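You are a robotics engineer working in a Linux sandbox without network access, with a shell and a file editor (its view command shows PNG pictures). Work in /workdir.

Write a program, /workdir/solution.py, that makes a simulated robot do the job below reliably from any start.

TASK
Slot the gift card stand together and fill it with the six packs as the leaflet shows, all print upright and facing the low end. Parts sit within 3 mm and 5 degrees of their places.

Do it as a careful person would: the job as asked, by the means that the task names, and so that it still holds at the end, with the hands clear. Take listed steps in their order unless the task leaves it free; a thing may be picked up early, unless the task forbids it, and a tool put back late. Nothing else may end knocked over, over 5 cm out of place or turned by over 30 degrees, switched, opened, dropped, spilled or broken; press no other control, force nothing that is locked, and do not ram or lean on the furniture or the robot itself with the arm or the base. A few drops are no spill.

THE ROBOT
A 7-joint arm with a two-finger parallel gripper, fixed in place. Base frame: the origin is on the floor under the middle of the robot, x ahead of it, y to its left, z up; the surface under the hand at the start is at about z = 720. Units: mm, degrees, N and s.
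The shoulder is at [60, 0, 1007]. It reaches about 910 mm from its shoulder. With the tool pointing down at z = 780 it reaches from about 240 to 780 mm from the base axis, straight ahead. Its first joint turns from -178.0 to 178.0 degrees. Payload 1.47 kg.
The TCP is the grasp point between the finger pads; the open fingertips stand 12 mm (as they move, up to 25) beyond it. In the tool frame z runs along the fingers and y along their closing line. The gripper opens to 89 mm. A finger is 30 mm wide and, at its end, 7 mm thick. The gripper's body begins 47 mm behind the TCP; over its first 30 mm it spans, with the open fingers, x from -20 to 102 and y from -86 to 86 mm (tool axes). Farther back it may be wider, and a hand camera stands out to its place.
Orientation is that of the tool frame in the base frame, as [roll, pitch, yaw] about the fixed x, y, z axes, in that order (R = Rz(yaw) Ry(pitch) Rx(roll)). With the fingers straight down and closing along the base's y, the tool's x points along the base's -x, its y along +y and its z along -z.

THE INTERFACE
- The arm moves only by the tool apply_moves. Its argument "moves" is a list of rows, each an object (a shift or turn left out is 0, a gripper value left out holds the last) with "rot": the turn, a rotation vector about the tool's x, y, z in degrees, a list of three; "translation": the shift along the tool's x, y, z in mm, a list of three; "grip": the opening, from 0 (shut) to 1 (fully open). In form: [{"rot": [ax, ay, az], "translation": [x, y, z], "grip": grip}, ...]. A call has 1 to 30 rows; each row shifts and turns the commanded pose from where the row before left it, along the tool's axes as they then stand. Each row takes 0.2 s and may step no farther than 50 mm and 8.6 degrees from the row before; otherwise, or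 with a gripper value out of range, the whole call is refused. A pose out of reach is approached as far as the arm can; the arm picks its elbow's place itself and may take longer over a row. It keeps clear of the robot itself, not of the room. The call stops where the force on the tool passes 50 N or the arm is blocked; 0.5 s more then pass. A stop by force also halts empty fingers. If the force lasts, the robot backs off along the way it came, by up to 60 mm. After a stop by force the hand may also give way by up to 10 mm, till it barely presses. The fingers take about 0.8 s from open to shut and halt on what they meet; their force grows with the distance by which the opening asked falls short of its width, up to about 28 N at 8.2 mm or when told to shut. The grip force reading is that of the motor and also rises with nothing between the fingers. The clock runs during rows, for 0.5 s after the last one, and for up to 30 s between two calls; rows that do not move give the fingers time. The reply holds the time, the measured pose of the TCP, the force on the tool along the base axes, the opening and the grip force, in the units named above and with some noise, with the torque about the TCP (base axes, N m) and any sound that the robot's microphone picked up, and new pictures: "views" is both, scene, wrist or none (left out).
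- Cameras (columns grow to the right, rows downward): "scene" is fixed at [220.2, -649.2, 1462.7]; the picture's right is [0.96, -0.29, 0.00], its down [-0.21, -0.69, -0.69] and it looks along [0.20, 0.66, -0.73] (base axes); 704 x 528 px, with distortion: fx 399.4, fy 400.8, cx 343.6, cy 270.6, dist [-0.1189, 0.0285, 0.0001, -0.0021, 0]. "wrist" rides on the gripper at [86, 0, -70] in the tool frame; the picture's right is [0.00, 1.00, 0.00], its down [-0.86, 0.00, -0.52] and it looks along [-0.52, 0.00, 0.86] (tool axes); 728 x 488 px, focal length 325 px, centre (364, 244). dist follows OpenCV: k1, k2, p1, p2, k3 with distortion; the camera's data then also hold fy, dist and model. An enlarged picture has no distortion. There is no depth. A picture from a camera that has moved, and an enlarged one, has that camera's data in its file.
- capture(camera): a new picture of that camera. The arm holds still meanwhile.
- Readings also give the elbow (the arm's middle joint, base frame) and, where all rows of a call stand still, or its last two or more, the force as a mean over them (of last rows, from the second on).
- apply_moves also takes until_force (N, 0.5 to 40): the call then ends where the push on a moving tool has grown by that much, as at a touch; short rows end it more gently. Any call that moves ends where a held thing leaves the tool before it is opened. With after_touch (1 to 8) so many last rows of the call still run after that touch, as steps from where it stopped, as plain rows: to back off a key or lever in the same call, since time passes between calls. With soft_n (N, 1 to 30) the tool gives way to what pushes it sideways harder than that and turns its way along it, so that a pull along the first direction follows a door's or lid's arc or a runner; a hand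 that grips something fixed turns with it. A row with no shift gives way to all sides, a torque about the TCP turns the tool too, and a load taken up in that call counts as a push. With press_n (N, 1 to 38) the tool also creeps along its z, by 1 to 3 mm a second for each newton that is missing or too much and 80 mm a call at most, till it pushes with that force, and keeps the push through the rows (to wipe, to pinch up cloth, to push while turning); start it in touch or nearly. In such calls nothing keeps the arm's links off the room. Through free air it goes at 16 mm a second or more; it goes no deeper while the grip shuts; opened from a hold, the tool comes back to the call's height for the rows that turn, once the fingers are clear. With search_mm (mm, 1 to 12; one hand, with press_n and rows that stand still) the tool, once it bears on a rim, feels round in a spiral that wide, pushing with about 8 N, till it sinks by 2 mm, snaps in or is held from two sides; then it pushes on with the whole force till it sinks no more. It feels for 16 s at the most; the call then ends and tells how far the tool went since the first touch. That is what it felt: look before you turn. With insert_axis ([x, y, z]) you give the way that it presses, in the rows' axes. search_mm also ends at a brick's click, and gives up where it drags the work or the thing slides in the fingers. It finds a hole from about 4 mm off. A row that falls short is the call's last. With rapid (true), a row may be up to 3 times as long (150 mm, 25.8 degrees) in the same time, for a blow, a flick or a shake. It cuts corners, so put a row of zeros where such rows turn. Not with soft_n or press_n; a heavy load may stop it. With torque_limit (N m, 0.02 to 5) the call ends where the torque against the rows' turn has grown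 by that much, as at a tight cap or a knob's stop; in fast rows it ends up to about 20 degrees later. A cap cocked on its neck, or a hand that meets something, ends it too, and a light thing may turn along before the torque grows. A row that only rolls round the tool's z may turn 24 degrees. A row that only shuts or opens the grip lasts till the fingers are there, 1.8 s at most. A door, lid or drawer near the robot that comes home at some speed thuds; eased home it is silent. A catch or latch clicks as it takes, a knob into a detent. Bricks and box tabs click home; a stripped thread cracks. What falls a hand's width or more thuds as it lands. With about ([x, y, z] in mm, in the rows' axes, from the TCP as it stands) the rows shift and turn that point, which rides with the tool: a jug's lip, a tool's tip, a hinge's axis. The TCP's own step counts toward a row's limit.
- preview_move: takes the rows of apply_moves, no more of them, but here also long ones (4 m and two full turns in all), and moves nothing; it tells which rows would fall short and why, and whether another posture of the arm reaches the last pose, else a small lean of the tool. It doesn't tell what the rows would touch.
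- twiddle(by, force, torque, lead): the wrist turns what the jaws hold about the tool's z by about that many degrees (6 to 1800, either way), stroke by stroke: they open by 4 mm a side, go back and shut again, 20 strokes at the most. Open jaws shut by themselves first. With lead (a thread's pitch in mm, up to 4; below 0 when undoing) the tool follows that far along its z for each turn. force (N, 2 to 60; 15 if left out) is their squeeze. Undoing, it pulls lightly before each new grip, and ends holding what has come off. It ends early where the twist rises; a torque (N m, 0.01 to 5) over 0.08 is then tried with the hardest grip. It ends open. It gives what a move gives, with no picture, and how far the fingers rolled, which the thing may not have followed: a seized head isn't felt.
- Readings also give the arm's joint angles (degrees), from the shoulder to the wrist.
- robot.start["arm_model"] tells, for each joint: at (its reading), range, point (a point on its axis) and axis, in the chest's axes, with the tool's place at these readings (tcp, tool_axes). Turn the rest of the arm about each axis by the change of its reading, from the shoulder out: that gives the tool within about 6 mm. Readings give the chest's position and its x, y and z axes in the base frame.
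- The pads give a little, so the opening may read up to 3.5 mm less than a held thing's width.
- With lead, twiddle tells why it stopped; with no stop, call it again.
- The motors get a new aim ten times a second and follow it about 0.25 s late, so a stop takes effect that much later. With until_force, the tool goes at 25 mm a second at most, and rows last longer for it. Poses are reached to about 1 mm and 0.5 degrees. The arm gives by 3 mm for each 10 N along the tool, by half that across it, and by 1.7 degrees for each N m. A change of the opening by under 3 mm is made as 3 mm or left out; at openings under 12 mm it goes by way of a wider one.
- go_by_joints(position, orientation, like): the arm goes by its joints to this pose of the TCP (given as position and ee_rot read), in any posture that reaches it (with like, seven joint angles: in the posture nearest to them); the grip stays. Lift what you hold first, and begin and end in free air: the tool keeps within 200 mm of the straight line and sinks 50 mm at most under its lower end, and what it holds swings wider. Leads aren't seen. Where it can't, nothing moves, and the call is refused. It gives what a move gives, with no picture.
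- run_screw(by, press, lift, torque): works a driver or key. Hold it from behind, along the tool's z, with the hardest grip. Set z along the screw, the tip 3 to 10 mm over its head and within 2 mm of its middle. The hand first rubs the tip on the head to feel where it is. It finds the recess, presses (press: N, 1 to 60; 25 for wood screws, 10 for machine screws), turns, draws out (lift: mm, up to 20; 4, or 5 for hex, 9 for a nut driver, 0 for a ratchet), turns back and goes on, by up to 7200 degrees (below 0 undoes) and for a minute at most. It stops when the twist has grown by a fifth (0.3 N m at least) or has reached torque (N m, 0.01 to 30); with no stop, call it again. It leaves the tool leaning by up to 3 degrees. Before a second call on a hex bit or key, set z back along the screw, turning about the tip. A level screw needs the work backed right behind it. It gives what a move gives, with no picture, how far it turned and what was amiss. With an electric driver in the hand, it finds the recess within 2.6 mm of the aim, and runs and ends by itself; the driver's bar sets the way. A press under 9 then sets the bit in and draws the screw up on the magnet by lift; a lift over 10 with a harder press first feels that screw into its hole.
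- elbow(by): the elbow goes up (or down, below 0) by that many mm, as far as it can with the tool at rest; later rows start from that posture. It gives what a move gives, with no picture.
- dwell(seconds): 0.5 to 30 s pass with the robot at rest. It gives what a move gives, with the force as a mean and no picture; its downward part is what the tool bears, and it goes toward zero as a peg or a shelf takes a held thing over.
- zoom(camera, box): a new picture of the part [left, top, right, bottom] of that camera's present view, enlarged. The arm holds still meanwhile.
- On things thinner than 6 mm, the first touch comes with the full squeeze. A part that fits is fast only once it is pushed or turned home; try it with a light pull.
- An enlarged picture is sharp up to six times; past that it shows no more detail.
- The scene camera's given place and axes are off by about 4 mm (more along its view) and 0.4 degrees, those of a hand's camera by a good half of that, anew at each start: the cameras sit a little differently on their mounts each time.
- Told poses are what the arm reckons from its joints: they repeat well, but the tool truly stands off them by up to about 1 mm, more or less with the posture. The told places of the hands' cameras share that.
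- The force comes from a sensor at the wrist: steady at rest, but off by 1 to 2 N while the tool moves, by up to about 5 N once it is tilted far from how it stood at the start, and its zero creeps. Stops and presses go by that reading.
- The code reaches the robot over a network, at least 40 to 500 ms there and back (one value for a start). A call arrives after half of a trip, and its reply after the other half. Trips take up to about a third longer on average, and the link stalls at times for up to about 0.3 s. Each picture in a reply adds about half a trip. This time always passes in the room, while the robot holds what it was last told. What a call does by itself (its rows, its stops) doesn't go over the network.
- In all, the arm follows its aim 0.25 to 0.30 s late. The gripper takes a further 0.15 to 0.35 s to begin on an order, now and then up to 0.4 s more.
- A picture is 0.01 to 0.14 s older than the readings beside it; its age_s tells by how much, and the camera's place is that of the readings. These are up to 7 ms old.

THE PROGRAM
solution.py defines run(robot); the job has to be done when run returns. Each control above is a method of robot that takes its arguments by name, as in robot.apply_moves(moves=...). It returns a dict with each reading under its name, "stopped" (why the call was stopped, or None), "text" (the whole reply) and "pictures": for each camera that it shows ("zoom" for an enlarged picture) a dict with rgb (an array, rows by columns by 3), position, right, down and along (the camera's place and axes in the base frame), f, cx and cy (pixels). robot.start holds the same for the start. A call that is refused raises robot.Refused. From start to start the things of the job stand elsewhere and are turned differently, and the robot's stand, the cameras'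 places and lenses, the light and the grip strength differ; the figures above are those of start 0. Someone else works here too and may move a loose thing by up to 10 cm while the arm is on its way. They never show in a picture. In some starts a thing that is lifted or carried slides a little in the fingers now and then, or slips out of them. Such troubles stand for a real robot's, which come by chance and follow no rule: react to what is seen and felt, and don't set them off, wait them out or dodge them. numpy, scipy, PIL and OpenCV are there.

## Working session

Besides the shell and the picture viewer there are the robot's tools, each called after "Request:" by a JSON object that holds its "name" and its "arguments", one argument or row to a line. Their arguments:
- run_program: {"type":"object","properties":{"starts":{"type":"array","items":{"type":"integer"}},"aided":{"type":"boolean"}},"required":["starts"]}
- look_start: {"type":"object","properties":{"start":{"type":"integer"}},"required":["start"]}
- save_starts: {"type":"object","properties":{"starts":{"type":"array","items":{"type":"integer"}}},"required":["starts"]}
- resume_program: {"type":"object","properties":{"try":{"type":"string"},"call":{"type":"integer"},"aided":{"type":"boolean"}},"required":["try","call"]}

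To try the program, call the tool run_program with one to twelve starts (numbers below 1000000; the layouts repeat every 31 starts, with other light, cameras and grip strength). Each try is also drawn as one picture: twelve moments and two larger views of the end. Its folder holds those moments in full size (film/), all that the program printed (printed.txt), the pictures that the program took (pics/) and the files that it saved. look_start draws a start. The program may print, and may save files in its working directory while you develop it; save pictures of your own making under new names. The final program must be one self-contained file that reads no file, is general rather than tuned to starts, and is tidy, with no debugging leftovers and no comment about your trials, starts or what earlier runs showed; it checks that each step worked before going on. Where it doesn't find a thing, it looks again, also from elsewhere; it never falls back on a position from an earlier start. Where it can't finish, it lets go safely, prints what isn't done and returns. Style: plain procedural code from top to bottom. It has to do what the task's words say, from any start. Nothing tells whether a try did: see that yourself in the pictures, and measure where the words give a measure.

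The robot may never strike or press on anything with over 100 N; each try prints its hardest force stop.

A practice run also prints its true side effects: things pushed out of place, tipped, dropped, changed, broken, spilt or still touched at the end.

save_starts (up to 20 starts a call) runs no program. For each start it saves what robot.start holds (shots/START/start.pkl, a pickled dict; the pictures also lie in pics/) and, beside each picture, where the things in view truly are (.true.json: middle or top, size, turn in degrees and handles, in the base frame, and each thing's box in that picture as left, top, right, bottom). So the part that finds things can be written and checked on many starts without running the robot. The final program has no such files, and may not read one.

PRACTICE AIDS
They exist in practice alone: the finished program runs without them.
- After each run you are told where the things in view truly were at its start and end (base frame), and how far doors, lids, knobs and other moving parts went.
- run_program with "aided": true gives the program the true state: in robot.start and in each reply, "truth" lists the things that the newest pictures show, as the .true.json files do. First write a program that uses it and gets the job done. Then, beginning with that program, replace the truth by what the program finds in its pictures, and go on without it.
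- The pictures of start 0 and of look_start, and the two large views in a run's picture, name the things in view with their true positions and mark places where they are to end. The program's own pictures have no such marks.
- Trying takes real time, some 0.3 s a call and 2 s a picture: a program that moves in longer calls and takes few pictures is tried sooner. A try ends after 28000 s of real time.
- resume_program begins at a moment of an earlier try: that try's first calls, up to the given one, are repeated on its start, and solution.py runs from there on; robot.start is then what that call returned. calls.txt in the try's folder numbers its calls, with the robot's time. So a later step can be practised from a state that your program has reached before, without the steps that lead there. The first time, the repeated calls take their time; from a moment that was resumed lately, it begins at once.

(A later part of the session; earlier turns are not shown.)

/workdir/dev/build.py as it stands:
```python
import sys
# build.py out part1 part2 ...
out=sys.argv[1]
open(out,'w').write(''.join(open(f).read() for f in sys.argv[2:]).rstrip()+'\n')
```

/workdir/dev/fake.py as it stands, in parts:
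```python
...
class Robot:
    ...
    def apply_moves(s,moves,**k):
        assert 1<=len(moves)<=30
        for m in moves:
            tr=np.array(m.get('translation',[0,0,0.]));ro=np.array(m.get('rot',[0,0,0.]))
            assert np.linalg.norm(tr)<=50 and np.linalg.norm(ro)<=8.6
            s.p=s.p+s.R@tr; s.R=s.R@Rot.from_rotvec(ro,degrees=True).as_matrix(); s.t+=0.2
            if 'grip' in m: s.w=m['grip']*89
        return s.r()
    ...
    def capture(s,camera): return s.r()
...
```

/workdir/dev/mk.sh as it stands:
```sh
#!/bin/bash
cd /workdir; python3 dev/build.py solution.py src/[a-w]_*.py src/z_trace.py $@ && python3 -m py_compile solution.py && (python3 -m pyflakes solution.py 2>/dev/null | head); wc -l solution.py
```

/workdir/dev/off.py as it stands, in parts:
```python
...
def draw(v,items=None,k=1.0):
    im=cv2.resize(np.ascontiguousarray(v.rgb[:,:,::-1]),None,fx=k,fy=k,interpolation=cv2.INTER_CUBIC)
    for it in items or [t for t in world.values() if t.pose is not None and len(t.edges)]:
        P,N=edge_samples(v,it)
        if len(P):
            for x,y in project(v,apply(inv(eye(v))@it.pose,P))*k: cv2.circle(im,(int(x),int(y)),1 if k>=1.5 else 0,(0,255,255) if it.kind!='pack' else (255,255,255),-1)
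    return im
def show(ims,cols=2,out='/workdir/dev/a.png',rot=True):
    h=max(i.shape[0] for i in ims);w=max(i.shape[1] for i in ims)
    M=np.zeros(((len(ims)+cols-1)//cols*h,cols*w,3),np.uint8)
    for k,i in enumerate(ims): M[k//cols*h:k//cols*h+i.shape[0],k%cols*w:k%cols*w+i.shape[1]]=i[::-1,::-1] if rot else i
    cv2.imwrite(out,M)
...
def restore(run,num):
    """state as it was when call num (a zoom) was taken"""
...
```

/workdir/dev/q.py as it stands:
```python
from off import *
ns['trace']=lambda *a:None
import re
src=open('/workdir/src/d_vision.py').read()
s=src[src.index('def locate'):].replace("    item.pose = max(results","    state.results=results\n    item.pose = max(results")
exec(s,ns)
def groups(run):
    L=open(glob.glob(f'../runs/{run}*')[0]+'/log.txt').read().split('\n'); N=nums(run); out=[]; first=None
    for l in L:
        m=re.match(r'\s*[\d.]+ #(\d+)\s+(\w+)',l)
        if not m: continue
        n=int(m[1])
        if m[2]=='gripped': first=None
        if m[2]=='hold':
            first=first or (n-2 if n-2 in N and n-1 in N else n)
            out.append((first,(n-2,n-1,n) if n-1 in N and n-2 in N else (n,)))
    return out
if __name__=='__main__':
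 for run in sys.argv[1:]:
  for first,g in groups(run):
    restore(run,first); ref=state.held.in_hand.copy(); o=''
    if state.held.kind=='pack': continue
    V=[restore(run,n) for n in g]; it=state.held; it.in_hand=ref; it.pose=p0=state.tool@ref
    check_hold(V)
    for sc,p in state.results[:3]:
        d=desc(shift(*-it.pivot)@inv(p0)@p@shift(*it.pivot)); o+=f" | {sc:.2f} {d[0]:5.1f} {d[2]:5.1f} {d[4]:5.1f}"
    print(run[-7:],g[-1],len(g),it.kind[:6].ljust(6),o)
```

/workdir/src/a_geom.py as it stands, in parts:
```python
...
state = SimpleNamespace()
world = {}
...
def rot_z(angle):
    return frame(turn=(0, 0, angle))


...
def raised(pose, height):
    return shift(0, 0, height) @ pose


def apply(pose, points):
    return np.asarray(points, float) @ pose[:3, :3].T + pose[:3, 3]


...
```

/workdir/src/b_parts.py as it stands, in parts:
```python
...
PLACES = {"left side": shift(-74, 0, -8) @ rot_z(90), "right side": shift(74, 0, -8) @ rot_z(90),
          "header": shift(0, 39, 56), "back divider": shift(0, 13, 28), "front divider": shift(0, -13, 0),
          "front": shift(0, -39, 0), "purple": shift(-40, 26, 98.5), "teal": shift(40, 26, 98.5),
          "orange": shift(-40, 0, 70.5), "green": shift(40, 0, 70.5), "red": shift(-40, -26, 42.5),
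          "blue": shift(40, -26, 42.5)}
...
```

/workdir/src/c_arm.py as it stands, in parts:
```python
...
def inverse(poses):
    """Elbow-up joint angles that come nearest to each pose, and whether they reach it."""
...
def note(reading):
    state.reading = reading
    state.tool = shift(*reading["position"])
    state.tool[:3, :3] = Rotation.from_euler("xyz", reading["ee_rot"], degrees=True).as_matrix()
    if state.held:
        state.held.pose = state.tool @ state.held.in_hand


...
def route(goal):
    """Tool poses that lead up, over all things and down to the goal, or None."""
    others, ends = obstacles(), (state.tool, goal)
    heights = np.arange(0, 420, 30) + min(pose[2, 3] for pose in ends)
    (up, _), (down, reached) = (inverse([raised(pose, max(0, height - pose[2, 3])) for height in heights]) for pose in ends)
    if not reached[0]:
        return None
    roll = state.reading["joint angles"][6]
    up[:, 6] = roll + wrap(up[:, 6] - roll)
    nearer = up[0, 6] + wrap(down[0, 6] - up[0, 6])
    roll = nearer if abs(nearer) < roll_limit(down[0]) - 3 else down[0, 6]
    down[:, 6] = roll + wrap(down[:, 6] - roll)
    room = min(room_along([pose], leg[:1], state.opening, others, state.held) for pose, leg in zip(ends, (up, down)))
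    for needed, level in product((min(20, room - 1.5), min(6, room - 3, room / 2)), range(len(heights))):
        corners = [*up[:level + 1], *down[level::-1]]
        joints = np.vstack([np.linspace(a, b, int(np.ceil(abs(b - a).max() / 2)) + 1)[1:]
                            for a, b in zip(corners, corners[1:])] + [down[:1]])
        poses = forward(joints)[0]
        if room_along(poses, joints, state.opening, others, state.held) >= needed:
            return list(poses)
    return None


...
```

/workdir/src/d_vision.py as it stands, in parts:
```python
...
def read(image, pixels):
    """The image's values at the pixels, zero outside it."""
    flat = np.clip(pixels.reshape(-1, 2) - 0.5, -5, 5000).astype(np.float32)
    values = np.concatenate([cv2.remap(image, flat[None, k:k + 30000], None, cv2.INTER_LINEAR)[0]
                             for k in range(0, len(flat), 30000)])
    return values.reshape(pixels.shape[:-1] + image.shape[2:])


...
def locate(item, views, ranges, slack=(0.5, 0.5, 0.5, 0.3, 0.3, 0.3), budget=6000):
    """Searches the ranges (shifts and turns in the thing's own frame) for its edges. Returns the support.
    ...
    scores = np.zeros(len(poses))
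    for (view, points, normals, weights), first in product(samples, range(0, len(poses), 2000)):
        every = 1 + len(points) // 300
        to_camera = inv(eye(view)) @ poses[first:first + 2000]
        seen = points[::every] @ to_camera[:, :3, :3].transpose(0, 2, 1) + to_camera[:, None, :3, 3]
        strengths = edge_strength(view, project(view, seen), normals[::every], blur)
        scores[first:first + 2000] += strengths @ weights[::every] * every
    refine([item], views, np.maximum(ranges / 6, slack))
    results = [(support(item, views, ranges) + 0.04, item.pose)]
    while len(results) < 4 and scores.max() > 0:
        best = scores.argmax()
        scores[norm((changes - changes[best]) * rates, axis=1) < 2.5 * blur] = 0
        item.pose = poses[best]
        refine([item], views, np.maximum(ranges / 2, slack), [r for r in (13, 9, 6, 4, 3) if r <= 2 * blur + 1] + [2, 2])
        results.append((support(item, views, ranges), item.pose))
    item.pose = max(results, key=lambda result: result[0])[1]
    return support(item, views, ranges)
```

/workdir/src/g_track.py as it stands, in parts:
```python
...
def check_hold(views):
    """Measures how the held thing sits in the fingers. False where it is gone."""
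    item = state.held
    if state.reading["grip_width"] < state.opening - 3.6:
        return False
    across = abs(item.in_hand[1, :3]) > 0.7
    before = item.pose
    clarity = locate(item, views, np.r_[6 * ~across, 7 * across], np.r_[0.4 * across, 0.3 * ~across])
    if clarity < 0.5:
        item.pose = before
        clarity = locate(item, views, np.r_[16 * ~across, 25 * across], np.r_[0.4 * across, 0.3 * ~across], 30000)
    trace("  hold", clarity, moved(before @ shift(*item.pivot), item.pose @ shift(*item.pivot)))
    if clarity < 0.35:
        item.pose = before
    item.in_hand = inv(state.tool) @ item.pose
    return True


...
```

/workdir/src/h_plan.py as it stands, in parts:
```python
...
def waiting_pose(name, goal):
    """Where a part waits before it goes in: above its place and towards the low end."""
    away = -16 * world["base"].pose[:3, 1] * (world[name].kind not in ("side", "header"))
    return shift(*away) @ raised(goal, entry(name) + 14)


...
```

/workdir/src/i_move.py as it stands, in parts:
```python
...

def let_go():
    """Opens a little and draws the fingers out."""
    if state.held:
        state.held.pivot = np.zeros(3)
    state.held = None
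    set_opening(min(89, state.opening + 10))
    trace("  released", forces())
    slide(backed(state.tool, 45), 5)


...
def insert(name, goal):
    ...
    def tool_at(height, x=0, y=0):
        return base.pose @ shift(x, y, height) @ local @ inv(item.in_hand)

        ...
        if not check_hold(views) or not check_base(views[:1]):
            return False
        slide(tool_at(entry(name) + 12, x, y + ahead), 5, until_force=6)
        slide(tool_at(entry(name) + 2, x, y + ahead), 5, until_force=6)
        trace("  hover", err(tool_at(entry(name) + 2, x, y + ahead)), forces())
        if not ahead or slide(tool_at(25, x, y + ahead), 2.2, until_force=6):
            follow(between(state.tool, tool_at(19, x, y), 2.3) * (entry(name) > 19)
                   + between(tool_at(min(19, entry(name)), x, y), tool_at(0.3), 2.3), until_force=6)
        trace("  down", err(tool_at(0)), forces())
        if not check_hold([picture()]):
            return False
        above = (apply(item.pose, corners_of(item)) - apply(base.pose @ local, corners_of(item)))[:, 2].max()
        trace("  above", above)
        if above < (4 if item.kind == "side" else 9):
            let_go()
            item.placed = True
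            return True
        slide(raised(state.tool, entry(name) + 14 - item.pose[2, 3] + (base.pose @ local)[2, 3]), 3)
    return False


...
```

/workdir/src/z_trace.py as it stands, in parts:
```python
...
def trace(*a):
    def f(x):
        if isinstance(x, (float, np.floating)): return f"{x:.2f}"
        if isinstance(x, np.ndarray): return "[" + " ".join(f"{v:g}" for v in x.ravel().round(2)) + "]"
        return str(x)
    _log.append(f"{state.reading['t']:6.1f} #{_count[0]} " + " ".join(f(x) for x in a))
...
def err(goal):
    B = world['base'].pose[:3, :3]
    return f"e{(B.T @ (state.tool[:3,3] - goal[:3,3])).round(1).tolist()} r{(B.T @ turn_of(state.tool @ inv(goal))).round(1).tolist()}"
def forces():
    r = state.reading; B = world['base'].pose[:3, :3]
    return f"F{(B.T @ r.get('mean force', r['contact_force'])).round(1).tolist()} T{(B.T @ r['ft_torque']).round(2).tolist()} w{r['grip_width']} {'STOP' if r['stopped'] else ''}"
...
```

```bash
cd /workdir/dev && cat > q2.py <<'E'
from q import *
ims=[]
for run,first,g in (('014_start7',90,(92,93,94)),('014_start10',170,(185,186,187))):
    restore(run,first); ref=state.held.in_hand.copy()
    V=[restore(run,n) for n in g]; it=state.held; it.in_hand=ref; it.pose=p0=state.tool@ref
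    ims+=[draw(v,[it],1.6)[:,430:735] for v in V]
show(ims,6,rot=False)
E
python3 q2.py; grep -n "" ../runs/014_start10/log.txt | sed -n 18,140p | cut -c1-150
```

```text
18:  63.0 #29 purple [-181.2, -89.3, 41.9] [0.1, -0.1, -98.1]
19:  63.0 #29 print teal [0 0 nan nan] 2 False
20:  63.0 #29 teal [-219.2, 149.3, 43.0] [0.1, -0.1, 135.5]
21:  63.0 #29 print orange [0 nan 1 0.72] 2 True
22:  63.0 #29 orange [-234.0, -125.1, 42.1] [-0.2, 0.0, -76.8]
23:  63.0 #29 print green [0 0 nan nan] 2 False
24:  63.0 #29 green [-362.3, 120.9, 41.5] [0.0, 0.4, -88.9]
25:  63.0 #29 print red [0 0 1 0.34] 2 True
26:  63.0 #29 red [-154.7, 15.0, 42.6] [-0.1, -0.2, -83.4]
27:  63.0 #29 print blue [nan nan 1 0.38] 2 True
28:  63.0 #29 blue [-84.0, 118.1, 42.6] [0.8, -0.2, -0.2]
29:  63.0 #29 PART left side w4 z[0.0, 0.0, -1.0] cam[-1.0, 0.0, -0.0] plumb0
30:  94.5 #33   standoff 0.83 [0.1, -0.7, -0.1] [0.1, -0.0, -0.1]
31: 101.7 #36   gripped 4.00 26.00
32: 108.4 #39   hold 0.70 [0.4, 0.2, 0.0] [-0.2, 0.1, 0.4]
33: 108.4 #39   base 0.82 [0.2, 0.7, 0.0] [-0.0, -0.0, 0.0]
34: 110.6 #43   hold 0.65 [-0.6, -0.1, 0.6] [0.0, -0.4, 0.0]
35: 110.6 #43   base 0.80 [0.2, -0.2, -0.1] [-0.0, -0.0, 0.0]
36: 114.9 #45   hover e[-0.3, -0.9, -0.5] r[0.1, -0.1, -0.1] F[0.1, 0.4, 0.2] T[-0.07, 0.04, 0.01] w4.0 
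37: 117.0 #46   down e[0.2, 0.7, 0.9] r[-0.1, 0.3, 0.4] F[0.1, -0.1, 1.6] T[-0.03, 0.03, 0.02] w4.0 
38: 117.0 #47   hold 0.73 [-0.3, 0.2, -0.5] [-0.0, 0.1, -0.0]
39: 117.0 #47   above 0.61
40: 118.8 #48   released F[0.2, 0.2, 0.9] T[-0.06, 0.04, 0.01] w14.0 
41: 124.5 #51   base 0.79 [-0.1, -0.3, -0.0] [0.0, -0.0, -0.1]
42: 124.5 #51   placed left side 0.60 [0.1, -0.2, -0.0] [-0.3, -0.1, 0.1]
43: 124.5 #51 PART right side w4 z[0.0, 0.0, -1.0] cam[-1.0, 0.0, -0.0] plumb0
44: 129.4 #54   standoff 0.83 [0.2, -1.0, -0.2] [-0.0, -0.0, -0.1]
45: 136.6 #57   gripped 4.00 25.70
46: 141.6 #60   hold 0.72 [-0.2, -0.0, -0.5] [-0.2, 0.0, -0.0]
47: 141.6 #60   base 0.80 [0.2, -1.0, 0.1] [-0.0, 0.0, -0.0]
48: 144.2 #64   hold 0.62 [0.2, 0.2, 0.4] [-0.1, -0.0, 0.0]
49: 144.2 #64   base 0.81 [-0.2, 0.3, -0.1] [-0.0, 0.0, 0.0]
50: 148.3 #66   hover e[0.7, -0.0, -0.5] r[0.0, 0.1, -0.1] F[0.1, -0.0, 0.5] T[-0.01, 0.02, 0.02] w4.0 
51:       #67 apply_moves: stopped in row 6: the force on the tool changed by as much as was asked; the commanded pose now lies on the row's line, as 
52: 150.3 #67   down e[-0.2, -0.0, 8.0] r[0.0, 0.1, -0.1] F[-0.0, 0.0, 0.9] T[-0.04, 0.01, 0.02] w4.0 STOP
53: 150.3 #68   hold 0.68 [-0.3, -0.4, -0.2] [0.4, 0.1, 0.3]
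54: 150.3 #68   above 7.89
55: 153.1 #72   hold 0.63 [0.5, 0.6, 0.3] [-0.1, -0.3, 0.1]
56: 153.1 #72   base 0.82 [0.3, 0.1, -0.3] [0.0, 0.0, 0.0]
57: 157.2 #74   hover e[-0.3, -0.7, 0.2] r[-0.2, 0.0, -0.3] F[0.3, -0.0, 0.7] T[-0.01, 0.04, 0.02] w4.0 
58:       #75 apply_moves: stopped in row 6: the force on the tool changed by as much as was asked; the commanded pose now lies on the row's line, as 
59: 159.1 #75   down e[0.9, 0.9, 8.3] r[-0.1, 0.1, 0.2] F[-0.1, -0.1, 1.5] T[-0.04, 0.09, 0.03] w4.0 STOP
60: 159.1 #76   hold 0.68 [-0.1, -0.2, -0.0] [0.1, 0.3, -0.0]
61: 159.1 #76   above 8.83
62: 161.9 #80   hold 0.62 [-0.2, 0.1, -0.2] [-0.0, -0.1, 0.0]
63: 161.9 #80   base 0.84 [0.1, 0.1, 0.2] [-0.0, 0.0, -0.0]
64: 166.3 #82   hover e[0.6, -0.8, -0.6] r[-0.2, 0.1, 0.3] F[0.4, 0.1, 0.3] T[-0.01, 0.04, 0.02] w4.0 
65:       #83 apply_moves: stopped in row 7: the force on the tool changed by as much as was asked; the commanded pose now lies on the row's line, as 
66: 168.4 #83   down e[0.8, 0.6, 8.0] r[-0.1, 0.1, -0.2] F[0.1, -0.2, 1.1] T[0.0, 0.04, 0.01] w4.0 STOP
67: 168.4 #84   hold 0.66 [0.0, -0.3, -0.1] [-0.0, 0.0, -0.0]
68: 168.4 #84   above 8.09
69: 171.3 #88   hold 0.64 [-0.4, 0.2, 0.7] [0.0, -0.2, 0.0]
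70: 171.3 #88   base 0.82 [0.1, -0.4, -0.0] [-0.0, 0.0, 0.0]
71: 175.6 #90   hover e[0.4, 0.3, -0.3] r[-0.0, -0.0, -0.2] F[0.2, 0.1, 0.5] T[0.01, 0.04, 0.01] w4.0 
72:       #91 apply_moves: stopped in row 7: the force on the tool changed by as much as was asked; the commanded pose now lies on the row's line, as 
73: 177.6 #91   down e[-1.0, -0.5, 8.5] r[-0.0, -0.0, -0.2] F[0.4, -0.1, 1.1] T[-0.03, 0.09, 0.02] w4.0 STOP
74: 177.6 #92   hold 0.69 [0.6, -0.2, -0.6] [0.2, 0.4, 0.0]
75: 177.6 #92   above 8.47
76: 180.4 #96   hold 0.64 [-0.5, 0.4, 0.7] [-0.2, -0.4, -0.0]
77: 180.4 #96   base 0.82 [-0.2, 0.2, -0.1] [-0.0, 0.0, -0.0]
78: 184.8 #98   hover e[-0.0, -0.4, -0.7] r[0.1, 0.1, 0.3] F[0.3, -0.3, 0.6] T[0.05, 0.05, 0.02] w4.0 
79:       #99 apply_moves: stopped in row 6: the force on the tool changed by as much as was asked; the commanded pose now lies on the row's line, as 
80: 186.8 #99   down e[0.4, 0.7, 8.5] r[0.3, -0.0, -0.2] F[0.1, -0.2, 1.3] T[0.01, 0.04, 0.02] w4.0 STOP
81: 186.8 #100   hold 0.68 [0.1, -0.3, 0.0] [0.0, 0.1, -0.0]
82: 186.8 #100   above 8.57
83: 191.8 #105   hold 0.63 [-0.4, 0.3, 0.4] [-0.1, -0.2, 0.1]
84: 197.9 #107   set down e[-0.3, -0.1, 1.1] r[-0.1, -0.1, -0.3] F[-0.1, -1.3, 3.7] T[-0.01, 0.12, 0.1] w4.0 
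85: 199.4 #108   released F[0.2, -0.3, 1.5] T[-0.01, 0.04, 0.02] w14.0 
86: 202.2 #109 PART right side w4 z[0.0, 0.0, -1.0] cam[-1.0, 0.0, -0.0] plumb0
87: 204.8 #112   standoff 0.83 [-0.2, 0.0, -0.5] [0.2, -0.1, 0.2]
88: 212.0 #115   gripped 4.00 26.50
89: 217.1 #118   hold 0.71 [-0.1, 0.0, -0.2] [-0.3, -0.2, -0.1]
90: 217.1 #118   base 0.80 [-0.3, -0.3, 0.3] [-0.0, -0.0, 0.0]
91: 219.7 #122   hold 0.65 [0.3, -0.0, 0.3] [0.2, 0.0, 0.3]
92: 219.7 #122   base 0.82 [0.4, 0.3, 0.1] [-0.0, 0.0, -0.0]
93: 223.8 #124   hover e[-0.2, -0.6, 0.2] r[-0.1, -0.4, 0.2] F[-0.0, -0.3, 0.5] T[0.04, -0.0, 0.02] w4.0 
94:       #125 apply_moves: stopped in row 7: the force on the tool changed by as much as was asked; the commanded pose now lies on the row's line, as
95: 225.8 #125   down e[0.3, 0.4, 6.3] r[0.2, 0.3, -0.3] F[0.4, -0.1, 0.6] T[0.01, 0.06, 0.01] w4.0 STOP
96: 225.8 #126   hold 0.70 [-0.1, -0.4, -0.0] [0.0, -0.0, 0.1]
97: 225.8 #126   above 6.37
98: 228.8 #130   hold 0.64 [0.4, 0.5, -0.8] [0.1, 0.3, 0.1]
99: 228.8 #130   base 0.82 [-0.1, 0.0, -0.2] [-0.0, 0.0, 0.0]
100: 232.9 #132   hover e[0.4, -0.3, -0.5] r[0.1, -0.2, -0.1] F[0.4, -0.1, 0.9] T[0.02, 0.05, 0.02] w4.0 
101: 235.0 #133   down e[0.2, 0.1, 0.2] r[0.1, -0.2, -0.1] F[0.3, -0.1, 0.9] T[0.01, 0.04, 0.02] w4.0 
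102: 235.0 #134   hold 0.71 [-0.5, 0.0, 0.7] [0.1, -0.5, -0.0]
103: 235.0 #134   above 1.15
104: 237.0 #135   released F[0.3, -0.2, 0.9] T[0.01, 0.04, 0.02] w14.0 
105: 242.3 #138   base 0.80 [-0.1, 0.9, 0.1] [0.0, -0.0, 0.0]
106: 242.3 #138   placed left side 0.60 [0.1, -0.1, -0.0] [-0.4, -0.1, 0.1]
107: 242.3 #138   placed right side 0.66 [0.3, -0.1, -0.1] [-0.3, -0.0, 0.2]
108: 242.3 #138 PART header w4 z[-0.19, 0.0, -0.98] cam[1.0, 0.0, -0.2] plumb11
109: 248.7 #141   standoff 0.79 [1.6, -0.3, 0.0] [-0.2, -0.0, -0.1]
110: 255.9 #144   gripped 4.00 25.60
111: 263.4 #147   hold 0.82 [-0.3, -0.7, -0.0] [0.2, 0.2, 0.4]
112: 263.4 #147   base 0.77 [-0.1, 0.3, -0.1] [0.0, -0.0, -0.1]
113: 265.2 #151   hold 0.82 [0.1, -0.0, 1.2] [0.1, 0.1, 0.1]
114: 265.2 #151   base 0.78 [-0.3, -0.1, -0.2] [-0.0, 0.0, 0.1]
115: 269.2 #153   hover e[-0.2, 1.0, 0.6] r[0.1, -0.2, -0.2] F[0.1, -0.2, 0.1] T[0.03, -0.03, 0.0] w4.0 
116: 276.8 #155   down e[-0.2, -0.2, 1.7] r[-0.0, 0.2, 0.3] F[0.3, -0.1, 1.4] T[0.03, -0.0, 0.01] w4.0 
117: 276.8 #156   hold 0.82 [0.4, -0.1, 0.3] [-0.1, 0.1, 0.0]
118: 276.8 #156   above 2.69
119: 278.8 #157   released F[0.3, -0.2, 1.1] T[0.02, 0.01, 0.02] w14.0 
120: 284.7 #160   base 0.81 [0.4, -0.3, 0.0] [0.0, -0.0, 0.0]
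121: 284.7 #160   placed header 0.83 [-1.7, -0.3, 0.4] [0.1, -0.3, 0.2]
122: 284.7 #160 PART back divider w4 z[-0.88, 0.0, -0.47] cam[-0.5, 0.0, 0.9] plumb62
123: 294.4 #164   standoff 0.86 [1.0, 0.2, -0.1] [0.2, 0.0, -0.1]
124: 301.6 #167   gripped 4.00 25.60
125: 304.1 #168   NO ROUTE
126: 304.1 #168   NO ROUTE
127: 304.1 #168   NO ROUTE
128: 309.5 #172   hold 0.82 [2.4, 0.1, 5.8] [0.1, 0.9, 0.4]
129:       #174 apply_moves: stopped in row 10: the force on the tool changed by as much as was asked; the commanded pose now lies on the row's line, 
130: 315.3 #174   set down e[-0.6, 0.0, 5.9] r[0.2, 0.1, -0.2] F[0.4, 0.1, 1.1] T[-0.06, 0.06, 0.08] w4.0 STOP
131: 316.8 #175   released F[0.5, 0.0, 0.8] T[-0.07, 0.04, 0.06] w14.0 
132: 319.5 #176 PART back divider w4 z[-0.88, 0.0, -0.47] cam[-0.5, 0.0, 0.9] plumb62
133: 322.2 #179   standoff 0.82 [0.8, 0.2, -0.1] [0.1, 0.0, -0.0]
134: 329.1 #182   gripped 4.00 25.70
135: 331.6 #183   NO ROUTE
136: 331.6 #183   NO ROUTE
137: 331.6 #183   NO ROUTE
138: 336.9 #187   hold 0.74 [3.2, 0.2, 6.6] [0.3, -3.4, 0.1]
139:       #189 apply_moves: stopped in row 11: the force on the tool changed by as much as was asked; the commanded pose now lies on the row's line, 
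140: 343.0 #189   set down e[0.6, -0.3, 5.8] r[-0.2, -0.2, 0.0] F[0.6, -0.1, 1.5] T[-0.06, 0.06, 0.11] w4.0 STOP
```

View /workdir/dev/a.png

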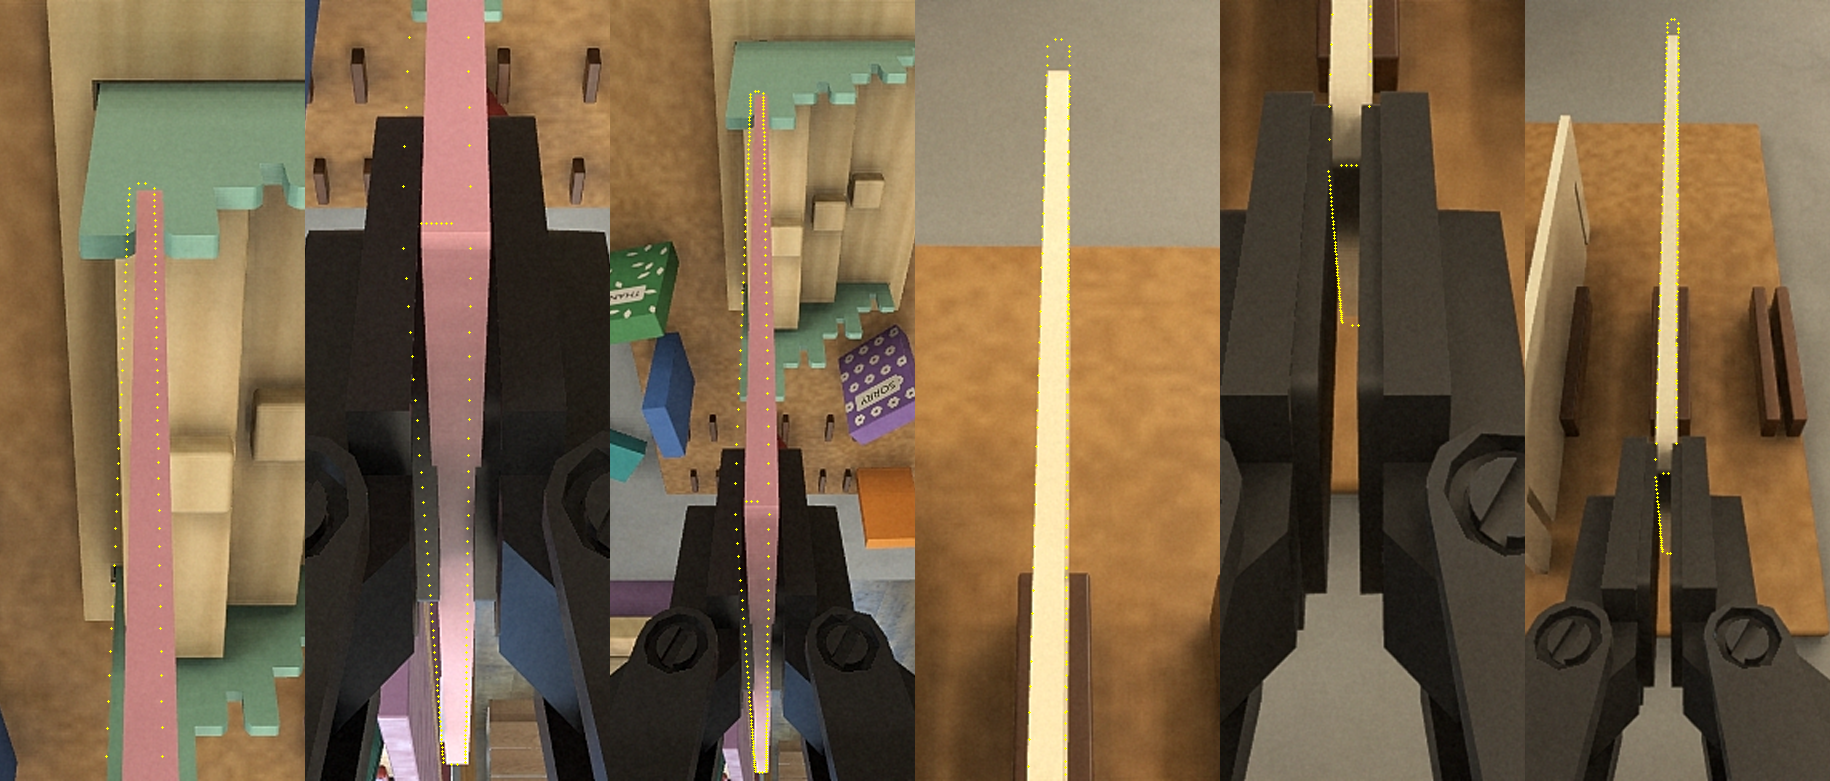

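```bash
cd /workdir && sed -n 60,70p runs/014_start10/calls.txt | cut -c1-400; ls runs/014_start10 | head; cp solution.py dev/solution_014.py; cat > solution.py <<'E'
def run(robot):
    print(list(robot.start.keys()))
    print(robot.start['position'], robot.start['ee_rot'])
    r = robot.apply_moves(moves=[{}]*3, press_n=8, search_mm=4)
    print(r['text'])
    r = robot.apply_moves(moves=[{}]*3)
    print(r['text'])
    robot.capture(camera='wrist')
E
```

```text
60 141.8 s zoom
61 144.2 s apply_moves
62 144.4 s zoom
63 144.7 s zoom
64 145.0 s zoom
65 147.0 s apply_moves
66 148.3 s apply_moves
67 150.3 s apply_moves
68 150.5 s zoom
69 153.1 s apply_moves
70 153.3 s zoom
calls.txt
film
film.png
log.txt
pics
printed.txt
shots.pkl
solution.py
```

Request:
{"name": "resume_program", "arguments": {
  "try": "014_start10",
  "call": 67,
  "aided": true
}}

```text
start 10: the program ran to its end; ended at 155 s after 3 calls; force stops 0; side effects: cs cheek1 is still touched; picture: runs/015_start10/film.png
truly, at the start (base frame, mm): stepped side panel middle [654.0, 152.0, 789.0], turned -45.0 degrees; stepped side panel middle [687.0, 119.0, 789.0], turned -45.0 degrees; low front panel middle [719.0, 87.0, 747.0], turned -135.0 degrees; divider panel middle [752.0, 54.0, 761.0], turned -135.0 degrees; divider panel middle [784.0, 22.0, 761.0], turned -135.0 degrees; tall header panel middle [817.0, -11.0, 805.0], turned -135.0 degrees; gift card pack middle [492.0, 391.0, 771.0], turned -128.0 degrees; gift card pack middle [615.0, 414.0, 771.0], turned -47.0 degrees; gift card pack middle [337.0, 349.0, 771.0], turned -122.0 degrees; gift card pack middle [420.0, 612.0, 771.0], turned -134.0 degrees; gift card pack middle [399.0, 336.0, 771.0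], turned -143.0 degrees; gift card pack middle [542.0, 532.0, 771.0], turned 91.0 degrees
truly, at the end (base frame, mm): stepped side panel middle [538.0, 324.0, 797.0], turned -45.0 degrees; stepped side panel middle [643.0, 220.0, 797.0], turned -45.0 degrees; low front panel middle [719.0, 87.0, 747.0], turned -135.0 degrees; divider panel middle [752.0, 54.0, 761.0], turned -135.0 degrees; divider panel middle [784.0, 22.0, 761.0], turned -135.0 degrees; tall header panel middle [817.0, -11.0, 805.0], turned -135.0 degrees; gift card pack middle [492.0, 391.0, 771.0], turned -128.0 degrees; gift card pack middle [615.0, 414.0, 771.0], turned -47.0 degrees; gift card pack middle [337.0, 349.0, 771.0], turned -122.0 degrees; gift card pack middle [420.0, 612.0, 771.0], turned -134.0 degrees; gift card pack middle [399.0, 337.0, 771.0], turned -143.0 degrees; gift card pack middle [542.0, 532.0, 771.0], turned 91.0 degrees; stepped stand base middle [590.0, 272.0, 771.0], turned -45.0 degrees; card stand kit board middle [591.0, 272.0, 732.0], turned -45.0 degrees
['stopped', 'text', 't', 'position', 'ee_rot', 'contact_force', 'ft_torque', 'grip_width', 'gripper_force', 'joint angles', 'elbow', "joints allow a turn about the tool's z of", 'chest position', 'chest axes', 'stopped in row 6', 'truth', 'pictures', 'arm_model']
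[663.5, 241.0, 847.5] [179.7, -0.2, -134.7]
t: 153.2
position: [664.8, 241.2, 839.5]
ee_rot: [180.0, -0.1, -134.7]
contact_force: [0.3, -0.1, 1.4]
mean force: [-0.99, -0.64, 5.25]
ft_torque: [-0.02, 0.02, 0.01]
grip_width: 4.0
gripper_force: 26.2
joint angles: [44.7, 48.5, -34.9, 74.9, 28.1, 65.2, 142.0]
elbow: [257.0, 153.0, 1168.9]
joints allow a turn about the tool's z of: [40.0, -350.0]
the tool went since the first touch: [0.0, 0.4, -8.1]
chest position: [0.0, -0.1, 1007.0]
chest axes: [[1.0, 0.0, 0.0], [0.0, 1.0, 0.0], [0.0, 0.0, 1.0]]
stopped in row 3: it sank and bears again, or is held from two sides; the commanded pose is now the measured one
t: 154.5
position: [664.8, 241.2, 839.5]
ee_rot: [180.0, -0.1, -134.7]
contact_force: [0.1, 0.1, 0.8]
mean force: [0.08, 0.02, 1.01]
ft_torque: [-0.01, 0.05, 0.01]
grip_width: 4.0
gripper_force: 26.0
joint angles: [44.7, 48.5, -34.8, 74.9, 28.1, 65.2, 142.0]
elbow: [257.0, 153.0, 1168.9]
joints allow a turn about the tool's z of: [40.0, -350.0]
chest position: [0.0, -0.1, 1007.0]
chest axes: [[1.0, 0.0, 0.0], [0.0, 1.0, 0.0], [0.0, 0.0, 1.0]]
```

```bash
cd /workdir && cat > solution.py <<'E'
import numpy as np
from scipy.spatial.transform import Rotation as R
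def run(robot):
    def pose(r): return np.array(r['position']), R.from_euler('xyz', r['ee_rot'], degrees=True)
    p0, R0 = pose(robot.start); aim = np.zeros(3)
    def go(d, n, still=1, **k):
        nonlocal aim
        r = robot.apply_moves(moves=[{'translation': (np.array(d) / n).tolist()}] * n + [{}] * still, **k); aim = aim + d
        p, Rr = pose(r)
        print(d, n, still, bool(k), (R0.inv().apply(p - p0) - aim).round(1), (R0.inv() * Rr).as_rotvec(degrees=True).round(1))
    go([0, 0, -30], 6)
    for i in range(3):
        go([0, 0, 10], 2, until_force=6); go([0, 0, 12], 6, until_force=6); go([0, 0, 0], 1); go([0, 0, 0], 1, 4); go([0, 0, -22], 5); go([1, 0, 0], 1); go([0, 1, 0], 1); go([-1, -1, 0], 1)
E
```

```text
(no output)
```

Request:
{"name": "resume_program", "arguments": {
  "try": "014_start10",
  "call": 67
}}

```text
start 10: the program ran to its end; ended at 187 s after 25 calls; force stops 0; side effects: cs cheek1 is still touched; picture: runs/016_start10/film.png
truly, at the start (base frame, mm): stepped side panel middle [654.0, 152.0, 789.0], turned -45.0 degrees; stepped side panel middle [687.0, 119.0, 789.0], turned -45.0 degrees; low front panel middle [719.0, 87.0, 747.0], turned -135.0 degrees; divider panel middle [752.0, 54.0, 761.0], turned -135.0 degrees; divider panel middle [784.0, 22.0, 761.0], turned -135.0 degrees; tall header panel middle [817.0, -11.0, 805.0], turned -135.0 degrees; gift card pack middle [492.0, 391.0, 771.0], turned -128.0 degrees; gift card pack middle [615.0, 414.0, 771.0], turned -47.0 degrees; gift card pack middle [337.0, 349.0, 771.0], turned -122.0 degrees; gift card pack middle [420.0, 612.0, 771.0], turned -134.0 degrees; gift card pack middle [399.0, 336.0, 771.0], turned -143.0 degrees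; gift card pack middle [542.0, 532.0, 771.0], turned 91.0 degrees
truly, at the end (base frame, mm): stepped side panel middle [538.0, 324.0, 797.0], turned -45.0 degrees; stepped side panel middle [642.0, 219.0, 835.0], turned -45.0 degrees; low front panel middle [719.0, 87.0, 747.0], turned -135.0 degrees; divider panel middle [752.0, 54.0, 761.0], turned -135.0 degrees; divider panel middle [784.0, 22.0, 761.0], turned -135.0 degrees; tall header panel middle [817.0, -11.0, 805.0], turned -135.0 degrees; gift card pack middle [492.0, 391.0, 771.0], turned -128.0 degrees; gift card pack middle [615.0, 414.0, 771.0], turned -47.0 degrees; gift card pack middle [337.0, 349.0, 771.0], turned -122.0 degrees; gift card pack middle [420.0, 612.0, 771.0], turned -134.0 degrees; gift card pack middle [399.0, 336.0, 771.0], turned -143.0 degrees; gift card pack middle [542.0, 532.0, 771.0], turned 91.0 degrees; stepped stand base middle [591.0, 272.0, 771.0], turned -45.0 degrees; card stand kit board middle [590.0, 272.0, 732.0], turned -45.0 degrees
[0, 0, -30] 6 1 False [-0.2 -0.4 -0. ] [ 0.  -0.1 -0. ]
[0, 0, 10] 2 1 True [-0.5  0.1 -0.3] [ 0.  -0.1 -0. ]
[0, 0, 12] 6 1 True [-0.5 -0.2  0.3] [0. 0. 0.]
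[0, 0, 0] 1 1 False [-0.4 -0.2  0.1] [0. 0. 0.]
[0, 0, 0] 1 4 False [-0.4 -0.2  0.2] [0. 0. 0.]
[0, 0, -22] 5 1 False [-0.5  0.2 -0.1] [ 0.  -0.1 -0. ]
[1, 0, 0] 1 1 False [ 0.  -0.3  0.4] [0. 0. 0.]
[0, 1, 0] 1 1 False [ 0.1 -1.   0.2] [0. 0. 0.]
[-1, -1, 0] 1 1 False [-0.5  0.1 -0.1] [0. 0. 0.]
[0, 0, 10] 2 1 True [-0.1  0.2  0.3] [0. 0. 0.]
[0, 0, 12] 6 1 True [-0.3  0.1  0.1] [0. 0. 0.]
[0, 0, 0] 1 1 False [-0.3 -0.  -0.1] [0. 0. 0.]
[0, 0, 0] 1 4 False [-0.3 -0.  -0.1] [0. 0. 0.]
[0, 0, -22] 5 1 False [-0.6  0.  -0.4] [ 0.  -0.1 -0. ]
[1, 0, 0] 1 1 False [-0.1 -0.5  0. ] [0. 0. 0.]
[0, 1, 0] 1 1 False [ 0.1 -0.6  0. ] [0. 0. 0.]
[-1, -1, 0] 1 1 False [-0.5  0.1  0.1] [0. 0. 0.]
[0, 0, 10] 2 1 True [-0.1  0.2  0.2] [0. 0. 0.]
[0, 0, 12] 6 1 True [-0.1  0.   0.7] [0. 0. 0.]
[0, 0, 0] 1 1 False [-0.1 -0.1  0.4] [0. 0. 0.]
[0, 0, 0] 1 4 False [-0.1 -0.1  0.4] [0. 0. 0.]
[0, 0, -22] 5 1 False [-0.2 -0.1 -0.1] [ 0.  -0.1 -0. ]
[1, 0, 0] 1 1 False [-1.1  0.1  0.2] [0. 0. 0.]
[0, 1, 0] 1 1 False [-0.4 -0.2 -0.2] [0. 0. 0.]
[-1, -1, 0] 1 1 False [-0.1  0.1  0.1] [0. 0. 0.]
```

```bash
cd /workdir && python3 - <<'E'
import re
def sub(f,a,b):
    s=open(f).read(); assert s.count(a)==1,(f,a,s.count(a)); open(f,'w').write(s.replace(a,b))
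sub('src/c_arm.py',"np.arange(0, 420, 30)","np.arange(0, 640, 30)")
sub('src/g_track.py',"""    before = item.pose
    clarity = locate(item, views, np.r_[6 * ~across, 7 * across], np.r_[0.4 * across, 0.3 * ~across])
    if clarity < 0.5:
        item.pose = before
        clarity = locate(item, views, np.r_[16 * ~across, 25 * across], np.r_[0.4 * across, 0.3 * ~across], 30000)
""","""    sideways, sliding = np.r_[across, ~across], np.r_[~across, across]
    locate(item, views, sideways * (2, 2, 2, 1, 1, 1), np.zeros(6))
    before = item.pose
    clarity = locate(item, views, sliding * (6, 6, 6, 7, 7, 7), sideways * 0.35)
    if clarity < 0.5:
        item.pose = before
        clarity = locate(item, views, sliding * (16, 16, 16, 25, 25, 25), sideways * 0.35, 30000)
""")
sub('src/i_move.py',"""        trace("  down", err(tool_at(0)), forces())
""","""        trace("  down", err(tool_at(0)), forces())
        if item.kind == "side" and state.tool[2, 3] > tool_at(3)[2, 3]:
            note(state.robot.apply_moves(moves=[{}] * 3, press_n=8, search_mm=4, insert_axis=(-state.tool[2, :3]).tolist()))
            trace("  searched", err(tool_at(0)), forces())
""")
sub('src/i_move.py',"""    let_go()
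    return True


def come_over""","""    let_go()
    item.pose = goal
    return True


def come_over""")
E
cd dev; python3 q.py 013 014_start0 014_start10 014_start7 | grep -v side; python3 - <<'E'
from off import *
restore('014_start0',114); state.opening=4
item=state.held
state.tool=raised(item.taken_from,35)@inv(item.in_hand)
j=inverse(state.tool)[0][0]; state.reading['joint angles']=j
g=waiting_pose('back divider',world['base'].pose@PLACES['back divider']@rot_z(180))@inv(item.in_hand)
t=time.time(); P=route(g); print(P and (len(P),max(p[2,3] for p in P)),time.time()-t)
E
```

```text
013 103 1 header  | 0.73  -0.2   0.9  -0.3 | 0.79  -0.3   1.8   0.5 | 0.75  -2.1   0.9  -0.3
013 107 3 header  | 0.80  -0.5   1.6   0.4 | 0.77  -0.5   1.8   0.5 | 0.76  -0.4   1.9   0.5
013 111 1 header  | 0.84   0.7   1.4  -0.4 | 0.79   0.4   1.3  -0.3 | 0.79   0.7   1.8  -0.5
013 129 1 divide  | 0.58   0.2   0.4   0.6 | 0.79  -0.1  -0.7  -1.5 | 0.76   3.3   6.3  -3.2
013 133 3 divide  | 0.64   0.2   0.5   1.1 | 0.89   1.1   1.5  -2.1 | 0.88  -0.2  -1.2  -1.4
013 138 1 divide  | 0.56   0.0   0.8   1.6 | 0.77   1.2   2.2  -2.2 | 0.84  -0.2  -0.7  -1.5
013 142 3 divide  | 0.64   0.5   0.7   0.6 | 0.87   0.1  -0.8  -1.5 | 0.87   0.1  -0.9  -1.4
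013 147 1 divide  | 0.69   0.1   0.7   1.0 | 0.85   0.1   0.1  -1.6 | 0.86  -0.1  -0.5  -1.4
013 166 1 divide  | 0.79   0.1  -0.1   0.0 | 0.75  -0.1  -0.8   0.2 | 0.74   3.1   6.0  -1.5
013 170 3 divide  | 0.90   0.2   0.2   0.1 | 0.86   0.2   0.5   0.0 | 0.86   0.1   0.9  -0.2
013 175 1 divide  | 0.85   0.5   0.5  -0.1 | 0.74   1.3   2.3  -0.6 | 0.74   3.1   6.2  -1.6
013 193 1 front   | 0.67   0.0   0.3  -0.3 | 0.82  -0.6  -0.4  -3.6 | 0.85  -1.0  -2.6  -3.0
013 198 3 front   | 0.78  -0.4  -0.2   0.0 | 0.85  -0.5  -1.4  -3.3 | 0.86  -0.8  -2.1  -3.2
013 202 1 front   | 0.57  -0.3   0.3   0.6 | 0.87  -0.5  -1.5  -3.2 | 0.75   2.5   4.6  -4.6
_start0 91 1 header  | 0.78   0.6   1.1   0.2 | 0.71   0.6   2.3   0.0 | 0.70   0.6   0.6  -0.2
_start0 95 3 header  | 0.72   0.4   0.7   0.2 | 0.70  -0.8   0.6  -0.4 | 0.67  -0.0   1.4  -0.1
_start0 100 1 header  | 0.79   1.5   0.8  -0.4 | 0.77   2.3   2.2  -0.9 | 0.74   2.7   1.8  -0.7
_start0 116 3 divide  | 0.80   0.5   0.2  -0.0 | 0.75   3.6   6.7  -1.6 | 0.76   4.5   8.9  -2.2
start10 147 1 header  | 0.85  -0.0   0.3   0.3 | 0.81   0.1   0.5   0.3 | 0.77  -0.3   0.8  -0.1
start10 151 3 header  | 0.82  -0.3   1.0   0.2 | 0.81  -0.2   1.1   0.2 | 0.81  -0.2   1.1   0.2
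start10 156 1 header  | 0.86  -0.1   0.9   0.2 | 0.82   0.2   1.4   0.4 | 0.82   0.3   1.6   0.4
start10 172 3 divide  | 0.81   0.3   0.1  -0.1 | 0.74   4.5   9.7  -2.5 | 0.77   2.8   5.7  -1.5
start10 187 3 divide  | 0.58   0.3   0.9   0.2 | 0.71   5.2  11.2  -4.5 | 0.71   4.7   9.8  -4.2
_start7 90 1 header  | 0.77  -0.5   0.2   0.0 | 0.73  -0.8   0.3  -0.1 | 0.75  -0.7   1.5  -0.1
_start7 94 3 header  | 0.69  -0.2   0.3  -0.1 | 0.72  -0.8   0.0  -0.0 | 0.66  -0.6   1.3  -0.0
_start7 99 1 header  | 0.82  -0.3   0.4  -0.0 | 0.79   1.1   1.8  -0.7 | 0.79  -0.4   0.4  -0.1
_start7 114 1 divide  | 0.88  -0.7  -0.1  -0.1 | 0.84  -0.9  -0.5   0.0 | 0.84  -0.9  -0.6   0.0
_start7 118 3 divide  | 0.78  -0.1   0.5   0.2 | 0.89  -0.8  -1.2  -0.1 | 0.74   4.5  10.0  -5.5
_start7 123 1 divide  | 0.91  -0.4  -0.1  -0.1 | 0.88  -0.5  -0.3  -0.1 | 0.88  -0.7  -0.7  -0.1
_start7 136 1 divide  | 0.88  -0.4  -0.1  -0.1 | 0.84  -0.5  -0.2  -0.1 | 0.84  -0.6  -0.5  -0.0
_start7 140 3 divide  | 0.91  -0.7  -0.0  -0.0 | 0.87  -0.7  -0.1   0.0 | 0.87   2.9   7.1  -1.8
_start7 145 1 divide  | 0.88  -0.5  -0.2  -0.1 | 0.87  -0.6  -0.5  -0.1 | 0.88  -0.7  -0.6  -0.0
_start7 160 1 front   | 0.81  -0.2   0.1  -0.2 | 0.87  -1.3  -2.5   0.5 | 0.87  -1.4  -2.8   0.6
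_start7 164 3 front   | 0.81  -0.0  -0.0  -0.2 | 0.90  -1.1  -2.6   0.5 | 0.90  -1.1  -2.4   0.4
_start7 168 1 front   | 0.74   0.2  -0.0  -0.3 | 0.80  -1.2  -3.4   0.6 | 0.79  -1.2  -2.8   1.4
(159, np.float64(1302.2)) 1.0008416175842285
```

```bash
cd /workdir && sed -i 's/support(item, views, ranges) + 0.04/support(item, views, ranges) + 0.06/' src/d_vision.py && bash dev/mk.sh; du -sh runs; df -h /workdir | tail -1
```

```text
1437 solution.py
418M	runs
/dev/vda        252G  2.0G   80G   3% /
```

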